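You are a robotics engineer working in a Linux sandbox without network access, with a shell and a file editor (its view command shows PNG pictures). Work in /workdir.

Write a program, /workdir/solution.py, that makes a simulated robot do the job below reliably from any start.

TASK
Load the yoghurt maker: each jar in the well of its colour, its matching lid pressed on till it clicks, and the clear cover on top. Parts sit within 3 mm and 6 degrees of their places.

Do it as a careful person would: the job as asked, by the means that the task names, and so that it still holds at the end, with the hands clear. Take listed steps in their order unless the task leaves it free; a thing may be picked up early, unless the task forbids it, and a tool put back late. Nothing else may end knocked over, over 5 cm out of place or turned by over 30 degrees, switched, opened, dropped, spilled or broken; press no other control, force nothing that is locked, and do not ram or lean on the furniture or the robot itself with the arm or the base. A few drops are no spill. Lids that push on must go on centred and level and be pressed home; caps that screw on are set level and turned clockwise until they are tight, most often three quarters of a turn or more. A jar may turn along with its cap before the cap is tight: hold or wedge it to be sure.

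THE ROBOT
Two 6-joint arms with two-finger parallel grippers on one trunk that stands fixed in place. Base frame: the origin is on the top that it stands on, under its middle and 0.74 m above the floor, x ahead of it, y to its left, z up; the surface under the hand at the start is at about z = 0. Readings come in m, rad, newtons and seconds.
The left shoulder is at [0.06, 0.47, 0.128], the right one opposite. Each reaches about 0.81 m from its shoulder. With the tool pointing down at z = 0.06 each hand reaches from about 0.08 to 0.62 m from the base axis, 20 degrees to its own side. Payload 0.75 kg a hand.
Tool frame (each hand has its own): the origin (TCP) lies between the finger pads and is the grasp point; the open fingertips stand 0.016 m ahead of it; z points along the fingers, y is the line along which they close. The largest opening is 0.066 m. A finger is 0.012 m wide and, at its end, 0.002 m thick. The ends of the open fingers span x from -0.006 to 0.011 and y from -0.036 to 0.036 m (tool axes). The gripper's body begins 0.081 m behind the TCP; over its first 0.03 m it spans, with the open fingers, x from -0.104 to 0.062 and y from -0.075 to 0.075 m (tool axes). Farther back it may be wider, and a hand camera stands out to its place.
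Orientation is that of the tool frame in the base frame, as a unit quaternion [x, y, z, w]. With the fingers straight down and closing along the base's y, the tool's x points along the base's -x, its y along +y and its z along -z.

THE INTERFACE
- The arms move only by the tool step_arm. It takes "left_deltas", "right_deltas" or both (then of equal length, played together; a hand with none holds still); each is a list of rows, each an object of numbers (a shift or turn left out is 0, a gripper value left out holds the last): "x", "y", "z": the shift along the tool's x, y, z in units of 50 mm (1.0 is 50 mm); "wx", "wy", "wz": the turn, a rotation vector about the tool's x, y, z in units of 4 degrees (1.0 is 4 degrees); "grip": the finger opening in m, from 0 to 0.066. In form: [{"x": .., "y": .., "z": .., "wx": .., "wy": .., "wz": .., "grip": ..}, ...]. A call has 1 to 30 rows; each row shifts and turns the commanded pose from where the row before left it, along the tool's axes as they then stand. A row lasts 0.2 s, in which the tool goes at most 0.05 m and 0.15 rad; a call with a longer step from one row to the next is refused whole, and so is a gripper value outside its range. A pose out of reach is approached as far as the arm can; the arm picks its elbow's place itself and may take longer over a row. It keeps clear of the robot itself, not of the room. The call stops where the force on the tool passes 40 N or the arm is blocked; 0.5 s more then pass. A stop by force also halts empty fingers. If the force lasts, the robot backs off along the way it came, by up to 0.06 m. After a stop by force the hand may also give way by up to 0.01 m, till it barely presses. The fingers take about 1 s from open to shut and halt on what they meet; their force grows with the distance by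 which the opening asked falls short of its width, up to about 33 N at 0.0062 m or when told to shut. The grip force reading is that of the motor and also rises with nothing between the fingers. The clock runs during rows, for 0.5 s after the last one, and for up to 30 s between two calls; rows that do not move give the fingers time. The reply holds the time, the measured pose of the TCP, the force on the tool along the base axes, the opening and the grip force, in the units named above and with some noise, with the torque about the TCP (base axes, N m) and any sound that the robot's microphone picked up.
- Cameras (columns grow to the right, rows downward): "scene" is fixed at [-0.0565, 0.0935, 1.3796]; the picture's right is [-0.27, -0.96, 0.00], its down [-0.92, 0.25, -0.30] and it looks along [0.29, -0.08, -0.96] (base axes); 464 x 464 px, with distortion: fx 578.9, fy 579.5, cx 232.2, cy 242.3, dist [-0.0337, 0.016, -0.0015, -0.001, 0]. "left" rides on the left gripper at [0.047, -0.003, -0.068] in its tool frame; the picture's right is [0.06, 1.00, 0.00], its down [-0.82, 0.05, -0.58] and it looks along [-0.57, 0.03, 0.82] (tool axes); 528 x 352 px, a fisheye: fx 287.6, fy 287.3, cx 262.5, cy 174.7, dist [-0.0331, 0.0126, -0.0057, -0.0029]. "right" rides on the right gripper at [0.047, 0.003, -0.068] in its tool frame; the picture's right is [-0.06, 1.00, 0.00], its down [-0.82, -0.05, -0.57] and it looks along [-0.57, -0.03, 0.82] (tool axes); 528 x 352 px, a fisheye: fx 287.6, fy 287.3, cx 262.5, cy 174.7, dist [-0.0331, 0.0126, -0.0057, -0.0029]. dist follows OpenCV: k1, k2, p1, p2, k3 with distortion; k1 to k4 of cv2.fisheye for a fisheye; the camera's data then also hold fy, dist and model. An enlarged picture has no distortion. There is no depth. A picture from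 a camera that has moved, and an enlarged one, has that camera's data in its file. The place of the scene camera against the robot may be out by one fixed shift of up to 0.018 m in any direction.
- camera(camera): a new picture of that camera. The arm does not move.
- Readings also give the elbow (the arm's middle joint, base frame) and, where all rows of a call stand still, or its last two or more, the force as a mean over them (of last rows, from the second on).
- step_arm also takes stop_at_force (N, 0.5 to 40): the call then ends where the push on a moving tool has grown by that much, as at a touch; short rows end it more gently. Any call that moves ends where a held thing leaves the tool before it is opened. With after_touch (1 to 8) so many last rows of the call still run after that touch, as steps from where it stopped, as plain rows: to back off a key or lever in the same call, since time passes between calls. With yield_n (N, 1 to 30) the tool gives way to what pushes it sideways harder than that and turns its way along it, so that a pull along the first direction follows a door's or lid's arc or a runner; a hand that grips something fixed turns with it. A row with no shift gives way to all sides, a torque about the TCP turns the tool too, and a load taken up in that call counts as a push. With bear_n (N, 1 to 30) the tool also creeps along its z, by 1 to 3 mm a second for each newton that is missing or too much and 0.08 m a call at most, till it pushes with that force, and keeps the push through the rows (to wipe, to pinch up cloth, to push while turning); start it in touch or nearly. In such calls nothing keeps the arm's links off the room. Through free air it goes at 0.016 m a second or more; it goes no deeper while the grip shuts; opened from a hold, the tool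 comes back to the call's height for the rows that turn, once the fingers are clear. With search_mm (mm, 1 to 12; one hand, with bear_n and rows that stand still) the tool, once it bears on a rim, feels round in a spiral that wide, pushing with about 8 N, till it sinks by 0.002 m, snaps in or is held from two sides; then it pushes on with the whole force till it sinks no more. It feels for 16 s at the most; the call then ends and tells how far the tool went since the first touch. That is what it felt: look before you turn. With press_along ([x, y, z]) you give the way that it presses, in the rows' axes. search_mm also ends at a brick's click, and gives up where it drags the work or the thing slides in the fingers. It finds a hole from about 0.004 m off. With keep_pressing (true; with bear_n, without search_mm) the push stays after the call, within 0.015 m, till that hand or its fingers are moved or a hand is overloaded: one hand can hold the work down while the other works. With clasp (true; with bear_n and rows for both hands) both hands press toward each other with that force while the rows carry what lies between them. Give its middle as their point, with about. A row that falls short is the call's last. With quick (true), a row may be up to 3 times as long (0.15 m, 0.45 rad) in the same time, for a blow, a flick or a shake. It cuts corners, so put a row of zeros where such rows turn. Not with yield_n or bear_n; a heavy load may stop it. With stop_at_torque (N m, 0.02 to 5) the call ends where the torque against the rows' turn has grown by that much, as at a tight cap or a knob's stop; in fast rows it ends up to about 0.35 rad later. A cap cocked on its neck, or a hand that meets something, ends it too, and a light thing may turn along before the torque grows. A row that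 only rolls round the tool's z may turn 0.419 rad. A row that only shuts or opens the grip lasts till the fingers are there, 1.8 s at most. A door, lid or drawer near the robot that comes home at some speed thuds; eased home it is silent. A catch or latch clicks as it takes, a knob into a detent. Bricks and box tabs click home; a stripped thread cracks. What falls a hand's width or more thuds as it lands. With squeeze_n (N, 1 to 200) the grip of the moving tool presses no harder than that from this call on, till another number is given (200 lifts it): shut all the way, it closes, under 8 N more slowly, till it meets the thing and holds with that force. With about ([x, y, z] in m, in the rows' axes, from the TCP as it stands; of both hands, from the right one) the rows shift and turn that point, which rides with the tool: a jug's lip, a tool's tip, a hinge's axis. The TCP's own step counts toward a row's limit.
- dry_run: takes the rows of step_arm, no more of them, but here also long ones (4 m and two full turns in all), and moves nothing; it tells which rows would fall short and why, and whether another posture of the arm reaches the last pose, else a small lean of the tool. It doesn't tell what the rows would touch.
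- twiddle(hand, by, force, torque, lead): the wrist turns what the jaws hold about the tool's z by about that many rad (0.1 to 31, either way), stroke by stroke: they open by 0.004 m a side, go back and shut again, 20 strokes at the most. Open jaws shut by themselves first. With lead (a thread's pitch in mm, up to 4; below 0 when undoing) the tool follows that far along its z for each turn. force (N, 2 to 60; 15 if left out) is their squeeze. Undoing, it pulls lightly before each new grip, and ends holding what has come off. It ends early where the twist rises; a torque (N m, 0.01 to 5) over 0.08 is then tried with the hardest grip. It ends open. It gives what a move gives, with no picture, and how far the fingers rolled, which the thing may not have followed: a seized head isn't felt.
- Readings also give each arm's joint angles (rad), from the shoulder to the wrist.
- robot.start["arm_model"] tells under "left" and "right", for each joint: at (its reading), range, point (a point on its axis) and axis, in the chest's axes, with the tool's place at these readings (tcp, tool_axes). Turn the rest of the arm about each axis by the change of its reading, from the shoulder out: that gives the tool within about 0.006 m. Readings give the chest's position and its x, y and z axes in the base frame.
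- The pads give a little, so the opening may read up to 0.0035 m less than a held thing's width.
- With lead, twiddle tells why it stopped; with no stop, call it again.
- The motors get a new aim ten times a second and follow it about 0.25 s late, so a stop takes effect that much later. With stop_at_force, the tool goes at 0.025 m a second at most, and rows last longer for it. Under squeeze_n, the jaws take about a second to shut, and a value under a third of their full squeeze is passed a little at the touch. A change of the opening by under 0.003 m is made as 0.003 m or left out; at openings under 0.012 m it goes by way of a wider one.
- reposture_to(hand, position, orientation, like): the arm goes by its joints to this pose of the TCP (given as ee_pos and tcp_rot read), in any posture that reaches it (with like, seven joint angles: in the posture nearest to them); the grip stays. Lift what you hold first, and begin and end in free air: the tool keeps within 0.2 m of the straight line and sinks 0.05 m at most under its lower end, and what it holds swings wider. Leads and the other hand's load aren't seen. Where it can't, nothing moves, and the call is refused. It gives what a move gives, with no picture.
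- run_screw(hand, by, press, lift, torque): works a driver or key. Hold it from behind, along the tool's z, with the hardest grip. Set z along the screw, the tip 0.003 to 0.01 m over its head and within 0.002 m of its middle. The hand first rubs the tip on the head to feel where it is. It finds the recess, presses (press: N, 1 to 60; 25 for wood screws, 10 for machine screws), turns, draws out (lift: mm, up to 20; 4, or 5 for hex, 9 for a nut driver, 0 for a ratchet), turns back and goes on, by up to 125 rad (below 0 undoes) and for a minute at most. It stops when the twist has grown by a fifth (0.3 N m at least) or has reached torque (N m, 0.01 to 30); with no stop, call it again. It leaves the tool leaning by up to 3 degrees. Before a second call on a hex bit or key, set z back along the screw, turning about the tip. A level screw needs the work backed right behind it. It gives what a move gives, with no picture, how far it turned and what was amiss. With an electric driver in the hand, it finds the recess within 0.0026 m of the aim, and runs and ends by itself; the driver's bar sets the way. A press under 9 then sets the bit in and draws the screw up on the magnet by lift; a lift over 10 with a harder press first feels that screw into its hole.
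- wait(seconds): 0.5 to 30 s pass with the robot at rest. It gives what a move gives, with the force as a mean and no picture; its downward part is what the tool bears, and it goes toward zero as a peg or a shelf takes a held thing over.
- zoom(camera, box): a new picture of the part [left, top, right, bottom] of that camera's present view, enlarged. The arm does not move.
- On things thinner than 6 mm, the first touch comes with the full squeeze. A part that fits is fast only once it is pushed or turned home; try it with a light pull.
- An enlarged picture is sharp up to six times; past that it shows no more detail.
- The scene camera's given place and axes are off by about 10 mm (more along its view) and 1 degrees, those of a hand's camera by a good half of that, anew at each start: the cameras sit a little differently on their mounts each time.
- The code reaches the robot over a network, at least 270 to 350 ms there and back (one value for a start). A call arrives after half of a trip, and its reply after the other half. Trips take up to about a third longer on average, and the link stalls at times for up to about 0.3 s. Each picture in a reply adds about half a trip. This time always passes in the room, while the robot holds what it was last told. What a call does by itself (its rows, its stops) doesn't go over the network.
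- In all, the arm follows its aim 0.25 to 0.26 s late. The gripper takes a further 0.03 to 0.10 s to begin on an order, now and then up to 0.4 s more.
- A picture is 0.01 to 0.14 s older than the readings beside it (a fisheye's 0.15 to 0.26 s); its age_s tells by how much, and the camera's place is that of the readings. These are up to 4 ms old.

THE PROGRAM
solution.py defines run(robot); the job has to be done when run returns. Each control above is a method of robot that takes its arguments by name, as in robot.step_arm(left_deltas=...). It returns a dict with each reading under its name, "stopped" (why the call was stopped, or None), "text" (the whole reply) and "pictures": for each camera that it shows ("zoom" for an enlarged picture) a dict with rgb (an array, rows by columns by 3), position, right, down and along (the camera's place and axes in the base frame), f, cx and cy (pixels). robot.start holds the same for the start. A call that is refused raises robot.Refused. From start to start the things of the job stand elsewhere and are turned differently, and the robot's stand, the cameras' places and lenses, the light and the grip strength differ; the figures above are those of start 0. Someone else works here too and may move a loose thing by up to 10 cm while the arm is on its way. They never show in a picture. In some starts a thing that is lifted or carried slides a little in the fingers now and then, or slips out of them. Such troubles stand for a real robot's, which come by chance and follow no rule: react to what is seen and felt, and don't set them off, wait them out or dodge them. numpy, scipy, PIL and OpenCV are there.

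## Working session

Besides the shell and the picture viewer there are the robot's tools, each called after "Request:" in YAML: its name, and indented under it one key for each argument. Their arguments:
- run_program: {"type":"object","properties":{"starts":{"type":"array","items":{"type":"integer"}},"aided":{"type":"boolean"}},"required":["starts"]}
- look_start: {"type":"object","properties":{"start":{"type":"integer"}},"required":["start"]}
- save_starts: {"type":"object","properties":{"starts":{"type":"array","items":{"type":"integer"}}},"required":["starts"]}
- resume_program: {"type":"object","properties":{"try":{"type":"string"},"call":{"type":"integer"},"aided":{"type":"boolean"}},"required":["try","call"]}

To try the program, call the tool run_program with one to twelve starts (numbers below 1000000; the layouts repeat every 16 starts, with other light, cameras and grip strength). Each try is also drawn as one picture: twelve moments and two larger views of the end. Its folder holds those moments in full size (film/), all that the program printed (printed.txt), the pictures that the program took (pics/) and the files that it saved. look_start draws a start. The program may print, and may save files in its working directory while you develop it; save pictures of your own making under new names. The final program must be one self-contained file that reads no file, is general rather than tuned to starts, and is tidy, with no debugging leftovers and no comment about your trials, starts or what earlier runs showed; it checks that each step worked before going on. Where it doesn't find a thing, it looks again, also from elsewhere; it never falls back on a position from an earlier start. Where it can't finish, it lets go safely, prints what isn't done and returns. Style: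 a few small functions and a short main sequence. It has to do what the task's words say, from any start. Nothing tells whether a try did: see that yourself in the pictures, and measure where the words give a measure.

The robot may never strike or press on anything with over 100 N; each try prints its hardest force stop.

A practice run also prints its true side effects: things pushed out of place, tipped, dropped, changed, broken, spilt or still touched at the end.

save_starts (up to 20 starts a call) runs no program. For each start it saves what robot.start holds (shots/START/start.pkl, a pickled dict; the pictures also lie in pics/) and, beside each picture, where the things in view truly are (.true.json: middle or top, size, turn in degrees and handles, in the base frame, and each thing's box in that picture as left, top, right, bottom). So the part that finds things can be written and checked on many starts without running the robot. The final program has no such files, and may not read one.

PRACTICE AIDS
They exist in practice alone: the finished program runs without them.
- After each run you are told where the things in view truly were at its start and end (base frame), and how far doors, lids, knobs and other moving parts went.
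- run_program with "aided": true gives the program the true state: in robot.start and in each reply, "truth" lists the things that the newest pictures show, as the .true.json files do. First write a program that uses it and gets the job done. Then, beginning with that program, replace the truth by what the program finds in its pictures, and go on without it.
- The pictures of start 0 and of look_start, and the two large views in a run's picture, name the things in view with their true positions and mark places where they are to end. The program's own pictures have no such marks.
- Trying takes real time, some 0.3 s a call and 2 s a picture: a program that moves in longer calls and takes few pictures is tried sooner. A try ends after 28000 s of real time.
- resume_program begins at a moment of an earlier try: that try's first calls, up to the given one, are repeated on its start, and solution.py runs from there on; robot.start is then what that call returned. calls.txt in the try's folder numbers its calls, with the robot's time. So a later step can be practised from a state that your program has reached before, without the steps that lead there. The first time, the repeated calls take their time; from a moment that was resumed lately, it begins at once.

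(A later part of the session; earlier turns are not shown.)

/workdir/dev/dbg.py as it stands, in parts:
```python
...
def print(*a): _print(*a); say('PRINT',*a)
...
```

Request:
run_program:
  starts: [1000,1001,1002,1003,1004,1005,1006,1007,1008,1009,1010,1011]

```text
start 1000: the program ran to its end; ended at 993 s after 592 calls; force stops 0; side effects: none; picture: runs/029_start1000/film.png
truly, at the start (base frame, m): yoghurt maker middle [0.333, -0.112, 0.025], turned -70.0 degrees; cherry yoghurt jar middle [0.437, 0.135, 0.046], turned 170.0 degrees; blueberry yoghurt jar middle [0.526, 0.291, 0.025], turned -94.0 degrees; lemon yoghurt jar middle [0.313, 0.31, 0.046], turned 65.0 degrees; apple yoghurt jar middle [0.336, 0.2, 0.046], turned -139.0 degrees; clear cover middle [0.294, -0.361, 0.041], turned -92.0 degrees; red jar lid middle [0.346, 0.098, 0.018], turned 79.0 degrees; blue jar lid middle [0.261, 0.107, 0.018], turned 90.0 degrees; yellow jar lid middle [0.209, 0.305, 0.014], turned -93.0 degrees; green jar lid middle [0.241, 0.182, 0.018], turned -162.0 degrees; yoghurt board middle [0.344, 0.191, 0.005], turned -90.0 degrees; yoghurt leaflet middle [0.606, -0.003, 0.133], turned -89.0 degrees; light switch rocker middle [0.735, 0.4, 0.353], turned to -7.0 degrees (shut -7.0, open 7.0)
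truly, at the end (base frame, m): yoghurt maker middle [0.333, -0.112, 0.025], turned -70.0 degrees; cherry yoghurt jar middle [0.383, -0.137, 0.05], turned 138.0 degrees; blueberry yoghurt jar middle [0.358, -0.063, 0.05], turned -155.0 degrees; lemon yoghurt jar middle [0.283, -0.089, 0.05], turned 148.0 degrees; apple yoghurt jar middle [0.309, -0.163, 0.05], turned 145.0 degrees; clear cover middle [0.335, -0.112, 0.083], turned -52.0 degrees; red jar lid middle [0.383, -0.137, 0.084], turned 140.0 degrees; blue jar lid middle [0.358, -0.063, 0.084], turned 66.0 degrees; yellow jar lid middle [0.283, -0.089, 0.084], turned 42.0 degrees; green jar lid middle [0.309, -0.163, 0.084], turned 10.0 degrees; yoghurt board middle [0.344, 0.191, 0.005], turned -90.0 degrees
truly, parts that move: light switch rocker turns from -7 (shut) to 7 (open) degrees: -7 at the start, -7 to -7 on the way, -7 at the end
Setback: the red jar left the hand
Setback: the yellow jar left the hand
The yoghurt maker is loaded.

start 1001: the program ran to its end; ended at 632 s after 395 calls; force stops 0; side effects: none; picture: runs/029_start1001/film.png
truly, at the start (base frame, m): yoghurt maker middle [0.256, -0.078, 0.025], turned 1.0 degrees; cherry yoghurt jar middle [0.465, 0.102, 0.046], turned 130.0 degrees; blueberry yoghurt jar middle [0.415, 0.356, 0.025], turned -4.0 degrees; lemon yoghurt jar middle [0.324, 0.293, 0.046], turned 3.0 degrees; apple yoghurt jar middle [0.428, 0.175, 0.046], turned -90.0 degrees; clear cover middle [0.276, -0.371, 0.041], turned 43.0 degrees; red jar lid middle [0.441, 0.021, 0.008], turned -77.0 degrees; blue jar lid middle [0.262, 0.092, 0.018], turned 90.0 degrees; yellow jar lid middle [0.232, 0.263, 0.018], turned -9.0 degrees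; green jar lid middle [0.332, 0.166, 0.018], turned -16.0 degrees; yoghurt board middle [0.345, 0.175, 0.005], turned -90.0 degrees; yoghurt leaflet middle [0.615, -0.085, 0.133], turned -90.0 degrees
truly, at the end (base frame, m): yoghurt maker middle [0.257, -0.078, 0.025], turned 1.0 degrees; cherry yoghurt jar middle [0.296, -0.039, 0.05], turned 152.0 degrees; blueberry yoghurt jar middle [0.216, -0.04, 0.05], turned -119.0 degrees; lemon yoghurt jar middle [0.218, -0.117, 0.05], turned -128.0 degrees; apple yoghurt jar middle [0.297, -0.118, 0.05], turned 124.0 degrees; clear cover middle [0.256, -0.079, 0.083], turned 63.0 degrees; red jar lid middle [0.296, -0.039, 0.084], turned -49.0 degrees; blue jar lid middle [0.216, -0.04, 0.084], turned 142.0 degrees; yellow jar lid middle [0.218, -0.117, 0.084], turned -141.0 degrees; green jar lid middle [0.297, -0.118, 0.084], turned -65.0 degrees; yoghurt board middle [0.345, 0.175, 0.005], turned -90.0 degrees
truly, parts that move: light switch rocker turns from -7 (shut) to 7 (open) degrees: -7 at the start, -7 to -7 on the way, -7 at the end
The yoghurt maker is loaded.

start 1002: the program ran to its end; ended at 740 s after 436 calls; force stops 0; side effects: none; picture: runs/029_start1002/film.png
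truly, at the start (base frame, m): yoghurt maker middle [0.293, -0.133, 0.025], turned -87.0 degrees; cherry yoghurt jar middle [0.349, 0.183, 0.046], turned 158.0 degrees; blueberry yoghurt jar middle [0.46, 0.291, 0.046], turned -162.0 degrees; lemon yoghurt jar middle [0.378, 0.293, 0.046], turned -142.0 degrees; apple yoghurt jar middle [0.429, 0.188, 0.046], turned -130.0 degrees; clear cover middle [0.314, -0.388, 0.041], turned -169.0 degrees; red jar lid middle [0.465, 0.083, 0.018], turned 56.0 degrees; blue jar lid middle [0.336, 0.075, 0.018], turned -10.0 degrees; yellow jar lid middle [0.208, 0.262, 0.015], turned 9.0 degrees; green jar lid middle [0.262, 0.175, 0.018], turned 90.0 degrees; yoghurt board middle [0.345, 0.175, 0.005], turned -90.0 degrees; yoghurt leaflet middle [0.617, -0.082, 0.133], turned -91.0 degrees
truly, at the end (base frame, m): yoghurt maker middle [0.293, -0.133, 0.025], turned -87.0 degrees; cherry yoghurt jar middle [0.334, -0.17, 0.05], turned 76.0 degrees; blueberry yoghurt jar middle [0.331, -0.09, 0.05], turned 167.0 degrees; lemon yoghurt jar middle [0.252, -0.096, 0.05], turned 175.0 degrees; apple yoghurt jar middle [0.255, -0.175, 0.05], turned 92.0 degrees; clear cover middle [0.292, -0.132, 0.083], turned -147.0 degrees; red jar lid middle [0.334, -0.17, 0.084], turned 11.0 degrees; blue jar lid middle [0.331, -0.09, 0.084], turned -108.0 degrees; yellow jar lid middle [0.252, -0.096, 0.084], turned 129.0 degrees; green jar lid middle [0.255, -0.175, 0.084], turned -45.0 degrees; yoghurt board middle [0.345, 0.175, 0.005], turned -90.0 degrees
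truly, parts that move: light switch rocker turns from -7 (shut) to 7 (open) degrees: -7 at the start, -7 to -7 on the way, -7 at the end
The yoghurt maker is loaded.

start 1003: the program ran to its end; ended at 758 s after 466 calls; force stops 0; side effects: none; picture: runs/029_start1003/film.png
truly, at the start (base frame, m): yoghurt maker middle [0.312, -0.101, 0.025], turned -83.0 degrees; cherry yoghurt jar middle [0.439, 0.064, 0.046], turned -153.0 degrees; blueberry yoghurt jar middle [0.536, 0.234, 0.025], turned -102.0 degrees; lemon yoghurt jar middle [0.35, 0.296, 0.046], turned 159.0 degrees; apple yoghurt jar middle [0.416, 0.175, 0.046], turned -97.0 degrees; clear cover middle [0.258, -0.373, 0.041], turned -64.0 degrees; red jar lid middle [0.348, 0.097, 0.018], turned -109.0 degrees; blue jar lid middle [0.241, 0.113, 0.018], turned 83.0 degrees; yellow jar lid middle [0.213, 0.279, 0.016], turned 105.0 degrees; green jar lid middle [0.34, 0.215, 0.018], turned 134.0 degrees; yoghurt board middle [0.334, 0.185, 0.005], turned -97.0 degrees; yoghurt leaflet middle [0.603, -0.126, 0.133], turned -95.0 degrees; light switch rocker middle [0.735, 0.4, 0.353], turned to -7.0 degrees (shut -7.0, open 7.0)
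truly, at the end (base frame, m): yoghurt maker middle [0.312, -0.101, 0.025], turned -83.0 degrees; cherry yoghurt jar middle [0.356, -0.136, 0.05], turned 114.0 degrees; blueberry yoghurt jar middle [0.347, -0.056, 0.05], turned 103.0 degrees; lemon yoghurt jar middle [0.269, -0.068, 0.05], turned 104.0 degrees; apple yoghurt jar middle [0.278, -0.145, 0.05], turned -96.0 degrees; clear cover middle [0.312, -0.101, 0.083], turned 20.0 degrees; red jar lid middle [0.356, -0.136, 0.084], turned 5.0 degrees; blue jar lid middle [0.347, -0.056, 0.084], turned -51.0 degrees; yellow jar lid middle [0.269, -0.068, 0.084], turned -132.0 degrees; green jar lid middle [0.278, -0.145, 0.084], turned 130.0 degrees; yoghurt board middle [0.334, 0.185, 0.005], turned -97.0 degrees; yoghurt leaflet middle [0.603, -0.126, 0.133], turned -95.0 degrees
truly, parts that move: light switch rocker turns from -7 (shut) to 7 (open) degrees: -7 at the start, -7 to -7 on the way, -7 at the end
The yoghurt maker is loaded.

start 1004: the program ran to its end; ended at 728 s after 424 calls; force stops 0; side effects: none; picture: runs/029_start1004/film.png
truly, at the start (base frame, m): yoghurt maker middle [0.285, -0.122, 0.025], turned -107.0 degrees; cherry yoghurt jar middle [0.404, 0.095, 0.046], turned -104.0 degrees; blueberry yoghurt jar middle [0.469, 0.302, 0.046], turned 19.0 degrees; lemon yoghurt jar middle [0.347, 0.372, 0.025], turned 8.0 degrees; apple yoghurt jar middle [0.436, 0.181, 0.046], turned -87.0 degrees; clear cover middle [0.27, -0.392, 0.041], turned 53.0 degrees; red jar lid middle [0.224, 0.087, 0.016], turned 87.0 degrees; blue jar lid middle [0.363, 0.167, 0.018], turned 12.0 degrees; yellow jar lid middle [0.263, 0.313, 0.014], turned 174.0 degrees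; green jar lid middle [0.254, 0.204, 0.018], turned 26.0 degrees; yoghurt board middle [0.353, 0.178, 0.005], turned -87.0 degrees; yoghurt leaflet middle [0.6, -0.042, 0.133], turned -90.0 degrees
truly, at the end (base frame, m): yoghurt maker middle [0.285, -0.122, 0.025], turned -107.0 degrees; cherry yoghurt jar middle [0.312, -0.172, 0.05], turned -36.0 degrees; blueberry yoghurt jar middle [0.335, -0.095, 0.05], turned -71.0 degrees; lemon yoghurt jar middle [0.259, -0.074, 0.05], turned 130.0 degrees; apple yoghurt jar middle [0.236, -0.15, 0.05], turned 18.0 degrees; clear cover middle [0.286, -0.121, 0.083], turned 155.0 degrees; red jar lid middle [0.312, -0.172, 0.084], turned 77.0 degrees; blue jar lid middle [0.335, -0.095, 0.084], turned -29.0 degrees; yellow jar lid middle [0.259, -0.074, 0.084], turned 39.0 degrees; green jar lid middle [0.236, -0.15, 0.084], turned -120.0 degrees; yoghurt board middle [0.353, 0.178, 0.005], turned -87.0 degrees
truly, parts that move: light switch rocker turns from -7 (shut) to 7 (open) degrees: -7 at the start, -7 to -7 on the way, -7 at the end
The yoghurt maker is loaded.

start 1005: the program ran to its end; ended at 736 s after 428 calls; force stops 0; side effects: none; picture: runs/029_start1005/film.png
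truly, at the start (base frame, m): yoghurt maker middle [0.333, -0.108, 0.025], turned -112.0 degrees; cherry yoghurt jar middle [0.43, 0.089, 0.046], turned -97.0 degrees; blueberry yoghurt jar middle [0.506, 0.35, 0.025], turned 170.0 degrees; lemon yoghurt jar middle [0.367, 0.264, 0.046], turned -97.0 degrees; apple yoghurt jar middle [0.44, 0.172, 0.046], turned -97.0 degrees; clear cover middle [0.331, -0.382, 0.041], turned 27.0 degrees; red jar lid middle [0.348, 0.099, 0.018], turned 83.0 degrees; blue jar lid middle [0.351, 0.175, 0.018], turned -87.0 degrees; yellow jar lid middle [0.257, 0.296, 0.018], turned 49.0 degrees; green jar lid middle [0.245, 0.121, 0.018], turned -103.0 degrees; yoghurt board middle [0.357, 0.181, 0.005], turned -97.0 degrees; yoghurt leaflet middle [0.616, -0.103, 0.133], turned -88.0 degrees; light switch rocker middle [0.735, 0.4, 0.353], turned to -7.0 degrees (shut -7.0, open 7.0)
truly, at the end (base frame, m): yoghurt maker middle [0.333, -0.108, 0.025], turned -112.0 degrees; cherry yoghurt jar middle [0.353, -0.16, 0.05], turned 74.0 degrees; blueberry yoghurt jar middle [0.384, -0.086, 0.05], turned 96.0 degrees; lemon yoghurt jar middle [0.312, -0.057, 0.05], turned -166.0 degrees; apple yoghurt jar middle [0.282, -0.129, 0.05], turned -91.0 degrees; clear cover middle [0.334, -0.107, 0.083], turned 91.0 degrees; red jar lid middle [0.353, -0.16, 0.084], turned 34.0 degrees; blue jar lid middle [0.384, -0.086, 0.084], turned 95.0 degrees; yellow jar lid middle [0.312, -0.057, 0.084], turned -13.0 degrees; green jar lid middle [0.282, -0.129, 0.084], turned 117.0 degrees; yoghurt board middle [0.357, 0.181, 0.005], turned -97.0 degrees
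truly, parts that move: light switch rocker turns from -7 (shut) to 7 (open) degrees: -7 at the start, -7 to -7 on the way, -7 at the end
The yoghurt maker is loaded.

start 1006: the program ran to its end; ended at 553 s after 349 calls; force stops 0; side effects: none; picture: runs/029_start1006/film.png
truly, at the start (base frame, m): yoghurt maker middle [0.217, -0.065, 0.025], turned -91.0 degrees; cherry yoghurt jar middle [0.261, 0.232, 0.046], turned -163.0 degrees; blueberry yoghurt jar middle [0.437, 0.31, 0.025], turned -87.0 degrees; lemon yoghurt jar middle [0.304, 0.333, 0.046], turned 98.0 degrees; apple yoghurt jar middle [0.353, 0.223, 0.046], turned 57.0 degrees; clear cover middle [0.233, -0.315, 0.041], turned 175.0 degrees; red jar lid middle [0.272, 0.119, 0.018], turned 26.0 degrees; blue jar lid middle [0.115, 0.115, 0.015], turned 165.0 degrees; yellow jar lid middle [0.217, 0.355, 0.017], turned -124.0 degrees; green jar lid middle [0.182, 0.2, 0.018], turned 109.0 degrees; light switch rocker middle [0.635, 0.45, 0.353], turned to -7.0 degrees (shut -7.0, open 7.0); yoghurt board middle [0.245, 0.225, 0.005], turned -90.0 degrees; yoghurt leaflet middle [0.499, -0.056, 0.133], turned -87.0 degrees
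truly, at the end (base frame, m): yoghurt maker middle [0.217, -0.066, 0.025], turned -91.0 degrees; cherry yoghurt jar middle [0.256, -0.107, 0.05], turned 95.0 degrees; blueberry yoghurt jar middle [0.256, -0.026, 0.05], turned 48.0 degrees; lemon yoghurt jar middle [0.177, -0.026, 0.05], turned 30.0 degrees; apple yoghurt jar middle [0.177, -0.105, 0.05], turned -11.0 degrees; clear cover middle [0.217, -0.066, 0.083], turned -139.0 degrees; red jar lid middle [0.256, -0.107, 0.084], turned -13.0 degrees; blue jar lid middle [0.256, -0.026, 0.084], turned 79.0 degrees; yellow jar lid middle [0.177, -0.026, 0.084], turned 65.0 degrees; green jar lid middle [0.177, -0.105, 0.084], turned 58.0 degrees; yoghurt board middle [0.245, 0.225, 0.005], turned -90.0 degrees; light switch rocker middle [0.635, 0.45, 0.353], turned to -7.0 degrees (shut -7.0, open 7.0); yoghurt leaflet middle [0.499, -0.056, 0.133], turned -87.0 degrees
truly, parts that move: light switch rocker turns from -7 (shut) to 7 (open) degrees: -7 at the start, -7 to -7 on the way, -7 at the end
The yoghurt maker is loaded.

start 1007: the program ran to its end; ended at 503 s after 326 calls; force stops 0; side effects: none; picture: runs/029_start1007/film.png
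truly, at the start (base frame, m): yoghurt maker middle [0.325, 0.015, 0.025], turned -90.0 degrees; cherry yoghurt jar middle [0.442, 0.198, 0.046], turned -88.0 degrees; blueberry yoghurt jar middle [0.421, 0.403, 0.046], turned -34.0 degrees; lemon yoghurt jar middle [0.346, 0.381, 0.046], turned -169.0 degrees; apple yoghurt jar middle [0.456, 0.311, 0.046], turned -79.0 degrees; clear cover middle [0.247, -0.26, 0.041], turned 42.0 degrees; red jar lid middle [0.366, 0.177, 0.018], turned 37.0 degrees; blue jar lid middle [0.245, 0.16, 0.016], turned -12.0 degrees; yellow jar lid middle [0.221, 0.357, 0.016], turned -68.0 degrees; green jar lid middle [0.308, 0.274, 0.018], turned 111.0 degrees; yoghurt board middle [0.356, 0.279, 0.005], turned -88.0 degrees; yoghurt leaflet middle [0.598, -0.095, 0.133], turned -95.0 degrees
truly, at the end (base frame, m): yoghurt maker middle [0.325, 0.015, 0.025], turned -90.0 degrees; cherry yoghurt jar middle [0.365, -0.026, 0.05], turned 166.0 degrees; blueberry yoghurt jar middle [0.365, 0.054, 0.05], turned -155.0 degrees; lemon yoghurt jar middle [0.286, 0.055, 0.05], turned 147.0 degrees; apple yoghurt jar middle [0.286, -0.025, 0.05], turned -102.0 degrees; clear cover middle [0.327, 0.014, 0.083], turned 107.0 degrees; red jar lid middle [0.365, -0.026, 0.084], turned 18.0 degrees; blue jar lid middle [0.365, 0.054, 0.084], turned -48.0 degrees; yellow jar lid middle [0.286, 0.055, 0.084], turned 63.0 degrees; green jar lid middle [0.286, -0.025, 0.084], turned 64.0 degrees; yoghurt board middle [0.356, 0.279, 0.005], turned -88.0 degrees
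truly, parts that move: light switch rocker turns from -7 (shut) to 7 (open) degrees: -7 at the start, -7 to -7 on the way, -7 at the end
The yoghurt maker is loaded.

start 1008: the program ran to its end; ended at 699 s after 410 calls; force stops 0; side effects: none; picture: runs/029_start1008/film.png
truly, at the start (base frame, m): yoghurt maker middle [0.29, -0.129, 0.025], turned -93.0 degrees; cherry yoghurt jar middle [0.333, 0.187, 0.046], turned -177.0 degrees; blueberry yoghurt jar middle [0.421, 0.289, 0.046], turned 14.0 degrees; lemon yoghurt jar middle [0.345, 0.258, 0.046], turned -90.0 degrees; apple yoghurt jar middle [0.424, 0.205, 0.046], turned -81.0 degrees; clear cover middle [0.35, -0.419, 0.041], turned -4.0 degrees; red jar lid middle [0.29, 0.058, 0.018], turned -100.0 degrees; blue jar lid middle [0.467, 0.094, 0.018], turned -58.0 degrees; yellow jar lid middle [0.262, 0.258, 0.018], turned 90.0 degrees; green jar lid middle [0.262, 0.175, 0.018], turned 90.0 degrees; yoghurt board middle [0.345, 0.175, 0.005], turned -90.0 degrees; yoghurt leaflet middle [0.615, -0.085, 0.133], turned -90.0 degrees; light switch rocker middle [0.735, 0.4, 0.353], turned to -7.0 degrees (shut -7.0, open 7.0)
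truly, at the end (base frame, m): yoghurt maker middle [0.291, -0.129, 0.025], turned -93.0 degrees; cherry yoghurt jar middle [0.327, -0.172, 0.05], turned 45.0 degrees; blueberry yoghurt jar middle [0.332, -0.093, 0.05], turned 89.0 degrees; lemon yoghurt jar middle [0.254, -0.089, 0.05], turned -144.0 degrees; apple yoghurt jar middle [0.248, -0.168, 0.05], turned 127.0 degrees; clear cover middle [0.29, -0.129, 0.083], turned -19.0 degrees; red jar lid middle [0.327, -0.172, 0.084], turned -43.0 degrees; blue jar lid middle [0.332, -0.093, 0.084], turned -111.0 degrees; yellow jar lid middle [0.254, -0.089, 0.084], turned 45.0 degrees; green jar lid middle [0.248, -0.168, 0.084], turned 7.0 degrees; yoghurt board middle [0.345, 0.175, 0.005], turned -90.0 degrees
truly, parts that move: light switch rocker turns from -7 (shut) to 7 (open) degrees: -7 at the start, -7 to -7 on the way, -7 at the end
The yoghurt maker is loaded.

start 1009: the program ran to its end; ended at 1033 s after 605 calls; force stops 0; side effects: none; picture: runs/029_start1009/film.png
truly, at the start (base frame, m): yoghurt maker middle [0.366, -0.123, 0.025], turned 1.0 degrees; cherry yoghurt jar middle [0.475, 0.024, 0.036], turned -168.0 degrees; blueberry yoghurt jar middle [0.428, 0.258, 0.046], turned -90.0 degrees; lemon yoghurt jar middle [0.355, 0.274, 0.046], turned -77.0 degrees; apple yoghurt jar middle [0.462, 0.187, 0.046], turned -167.0 degrees; clear cover middle [0.27, -0.405, 0.041], turned -157.0 degrees; red jar lid middle [0.355, 0.103, 0.018], turned -57.0 degrees; blue jar lid middle [0.224, 0.124, 0.018], turned 8.0 degrees; yellow jar lid middle [0.206, 0.268, 0.015], turned 20.0 degrees; green jar lid middle [0.3, 0.186, 0.018], turned -86.0 degrees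; yoghurt leaflet middle [0.615, -0.085, 0.133], turned -90.0 degrees; yoghurt board middle [0.345, 0.175, 0.005], turned -90.0 degrees
truly, at the end (base frame, m): yoghurt maker middle [0.366, -0.123, 0.025], turned 1.0 degrees; cherry yoghurt jar middle [0.405, -0.084, 0.05], turned -156.0 degrees; blueberry yoghurt jar middle [0.327, -0.083, 0.05], turned -135.0 degrees; lemon yoghurt jar middle [0.327, -0.162, 0.05], turned 145.0 degrees; apple yoghurt jar middle [0.405, -0.161, 0.05], turned 141.0 degrees; clear cover middle [0.368, -0.122, 0.083], turned -41.0 degrees; red jar lid middle [0.405, -0.084, 0.084], turned -97.0 degrees; blue jar lid middle [0.327, -0.083, 0.084], turned 49.0 degrees; yellow jar lid middle [0.327, -0.162, 0.084], turned 49.0 degrees; green jar lid middle [0.405, -0.161, 0.084], turned -131.0 degrees; yoghurt board middle [0.345, 0.175, 0.005], turned -90.0 degrees
truly, parts that move: light switch rocker turns from -7 (shut) to 7 (open) degrees: -7 at the start, -7 to -7 on the way, -7 at the end
Setback: the red jar left the hand
Setback: the green jar left the hand
The yoghurt maker is loaded.

start 1010: the program ran to its end; ended at 774 s after 463 calls; force stops 0; side effects: none; picture: runs/029_start1010/film.png
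truly, at the start (base frame, m): yoghurt maker middle [0.187, -0.111, 0.025], turned -9.0 degrees; cherry yoghurt jar middle [0.217, 0.079, 0.046], turned 150.0 degrees; blueberry yoghurt jar middle [0.337, 0.366, 0.025], turned -5.0 degrees; lemon yoghurt jar middle [0.222, 0.301, 0.046], turned 89.0 degrees; apple yoghurt jar middle [0.322, 0.076, 0.046], turned 139.0 degrees; clear cover middle [0.249, -0.382, 0.041], turned 165.0 degrees; red jar lid middle [0.239, 0.19, 0.018], turned -129.0 degrees; blue jar lid middle [0.118, 0.106, 0.018], turned 65.0 degrees; yellow jar lid middle [0.119, 0.302, 0.015], turned -154.0 degrees; green jar lid middle [0.154, 0.188, 0.018], turned 89.0 degrees; light switch rocker middle [0.635, 0.4, 0.353], turned to -7.0 degrees (shut -7.0, open 7.0); yoghurt board middle [0.237, 0.186, 0.005], turned -91.0 degrees; yoghurt leaflet middle [0.51, -0.138, 0.133], turned -88.0 degrees
truly, at the end (base frame, m): yoghurt maker middle [0.187, -0.111, 0.025], turned -9.0 degrees; cherry yoghurt jar middle [0.232, -0.077, 0.05], turned 50.0 degrees; blueberry yoghurt jar middle [0.154, -0.066, 0.05], turned 136.0 degrees; lemon yoghurt jar middle [0.141, -0.144, 0.05], turned -29.0 degrees; apple yoghurt jar middle [0.219, -0.157, 0.05], turned -167.0 degrees; clear cover middle [0.187, -0.11, 0.083], turned 150.0 degrees; red jar lid middle [0.232, -0.077, 0.084], turned 175.0 degrees; blue jar lid middle [0.154, -0.066, 0.084], turned 33.0 degrees; yellow jar lid middle [0.141, -0.144, 0.084], turned -23.0 degrees; green jar lid middle [0.219, -0.157, 0.084], turned 129.0 degrees; yoghurt board middle [0.237, 0.186, 0.005], turned -91.0 degrees; light switch rocker middle [0.635, 0.4, 0.353], turned to -7.0 degrees (shut -7.0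, open 7.0); yoghurt leaflet middle [0.51, -0.138, 0.133], turned -88.0 degrees
truly, parts that move: light switch rocker turns from -7 (shut) to 7 (open) degrees: -7 at the start, -7 to -7 on the way, -7 at the end
Setback: the red jar left the hand
The yoghurt maker is loaded.

start 1011: the program ran to its end; ended at 662 s after 411 calls; force stops 0; side effects: none; picture: runs/029_start1011/film.png
truly, at the start (base frame, m): yoghurt maker middle [0.353, -0.105, 0.025], turned -17.0 degrees; cherry yoghurt jar middle [0.404, 0.07, 0.046], turned 26.0 degrees; blueberry yoghurt jar middle [0.455, 0.253, 0.046], turned -63.0 degrees; lemon yoghurt jar middle [0.345, 0.258, 0.046], turned -90.0 degrees; apple yoghurt jar middle [0.451, 0.165, 0.046], turned 17.0 degrees; clear cover middle [0.309, -0.372, 0.041], turned 32.0 degrees; red jar lid middle [0.347, 0.18, 0.018], turned -2.0 degrees; blue jar lid middle [0.3, 0.106, 0.018], turned -177.0 degrees; yellow jar lid middle [0.211, 0.306, 0.013], turned 157.0 degrees; green jar lid middle [0.233, 0.18, 0.018], turned -88.0 degrees; yoghurt leaflet middle [0.609, -0.088, 0.133], turned -92.0 degrees; yoghurt board middle [0.345, 0.175, 0.005], turned -90.0 degrees; light switch rocker middle [0.735, 0.4, 0.353], turned to -7.0 degrees (shut -7.0, open 7.0)
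truly, at the end (base frame, m): yoghurt maker middle [0.353, -0.105, 0.025], turned -17.0 degrees; cherry yoghurt jar middle [0.403, -0.077, 0.05], turned 75.0 degrees; blueberry yoghurt jar middle [0.326, -0.055, 0.05], turned -18.0 degrees; lemon yoghurt jar middle [0.305, -0.13, 0.05], turned 111.0 degrees; apple yoghurt jar middle [0.379, -0.155, 0.05], turned -47.0 degrees; clear cover middle [0.354, -0.106, 0.083], turned 32.0 degrees; red jar lid middle [0.403, -0.077, 0.084], turned -62.0 degrees; blue jar lid middle [0.326, -0.055, 0.084], turned -102.0 degrees; yellow jar lid middle [0.305, -0.13, 0.084], turned -41.0 degrees; green jar lid middle [0.379, -0.155, 0.084], turned -151.0 degrees; yoghurt board middle [0.345, 0.175, 0.005], turned -90.0 degrees
truly, parts that move: light switch rocker turns from -7 (shut) to 7 (open) degrees: -7 at the start, -7 to -7 on the way, -7 at the end
The yoghurt maker is loaded.
```

View /workdir/runs/029_start1009/film.png

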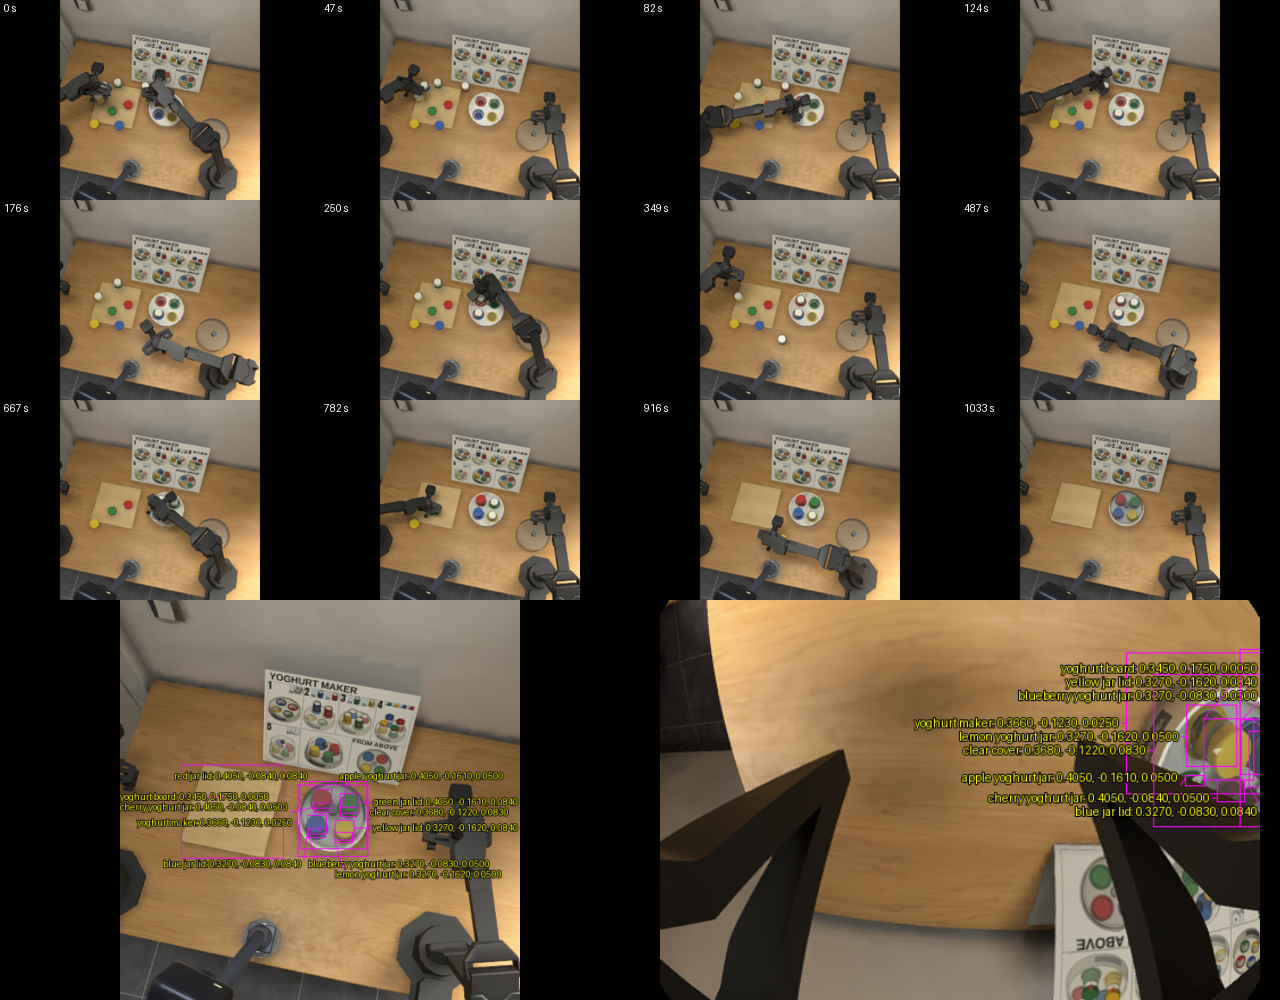

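```bash
cd /workdir
for d in runs/02[789]_*; do cmp -s $d/solution.py solution.py || echo "differs $d"; done
grep -l "is loaded" runs/02[789]_*/printed.txt | wc -l; ls -d runs/02[789]_* | wc -l
grep -H "Setback\|Not done" runs/02[789]_*/printed.txt | sed 's#runs/##; s#/printed.txt##' | uniq -c
echo jar slips: $(cat runs/02[789]_*/printed.txt | grep -c "jar left the hand") in $(grep -l "jar left the hand" runs/02[789]_*/printed.txt | wc -l) tries
grep -n "open(\|pickle\|truth\|imwrite\|\.load(\|sleep" solution.py; grep -n "^import\|^from" solution.py; python3 -c "import solution; print(solution.run)"
```

```text
35
36
      1 027_start122:Setback: the green jar left the hand
      1 027_start122:Setback: the green lid is not where it was
      1 027_start125:Setback: the red jar left the hand
      1 027_start125:Setback: the red lid left the hand
      1 027_start125:Setback: the red lid is not where it was
      3 027_start125:Setback: no safe way to take the red lid
      1 027_start125:Not done: red lid, green lid, yellow lid, cover
      1 027_start127:Setback: the yellow jar left the hand
      1 027_start127:Setback: the cover is not where it was
      1 027_start131:Setback: the blue jar left the hand
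      1 027_start131:Setback: the yellow jar left the hand
      1 028_start133:Setback: the red jar left the hand
      1 028_start136:Setback: the blue jar is not where it was
      1 029_start1000:Setback: the red jar left the hand
      1 029_start1000:Setback: the yellow jar left the hand
      1 029_start1009:Setback: the red jar left the hand
      1 029_start1009:Setback: the green jar left the hand
      1 029_start1010:Setback: the red jar left the hand
jar slips: 11 in 8 tries
6:import re
7:from collections import namedtuple
8:from contextlib import suppress
10:import cv2
11:import numpy as np
12:from scipy.optimize import least_squares
13:from scipy.spatial.transform import Rotation
<function run at 0x7fa1a886f600>
```

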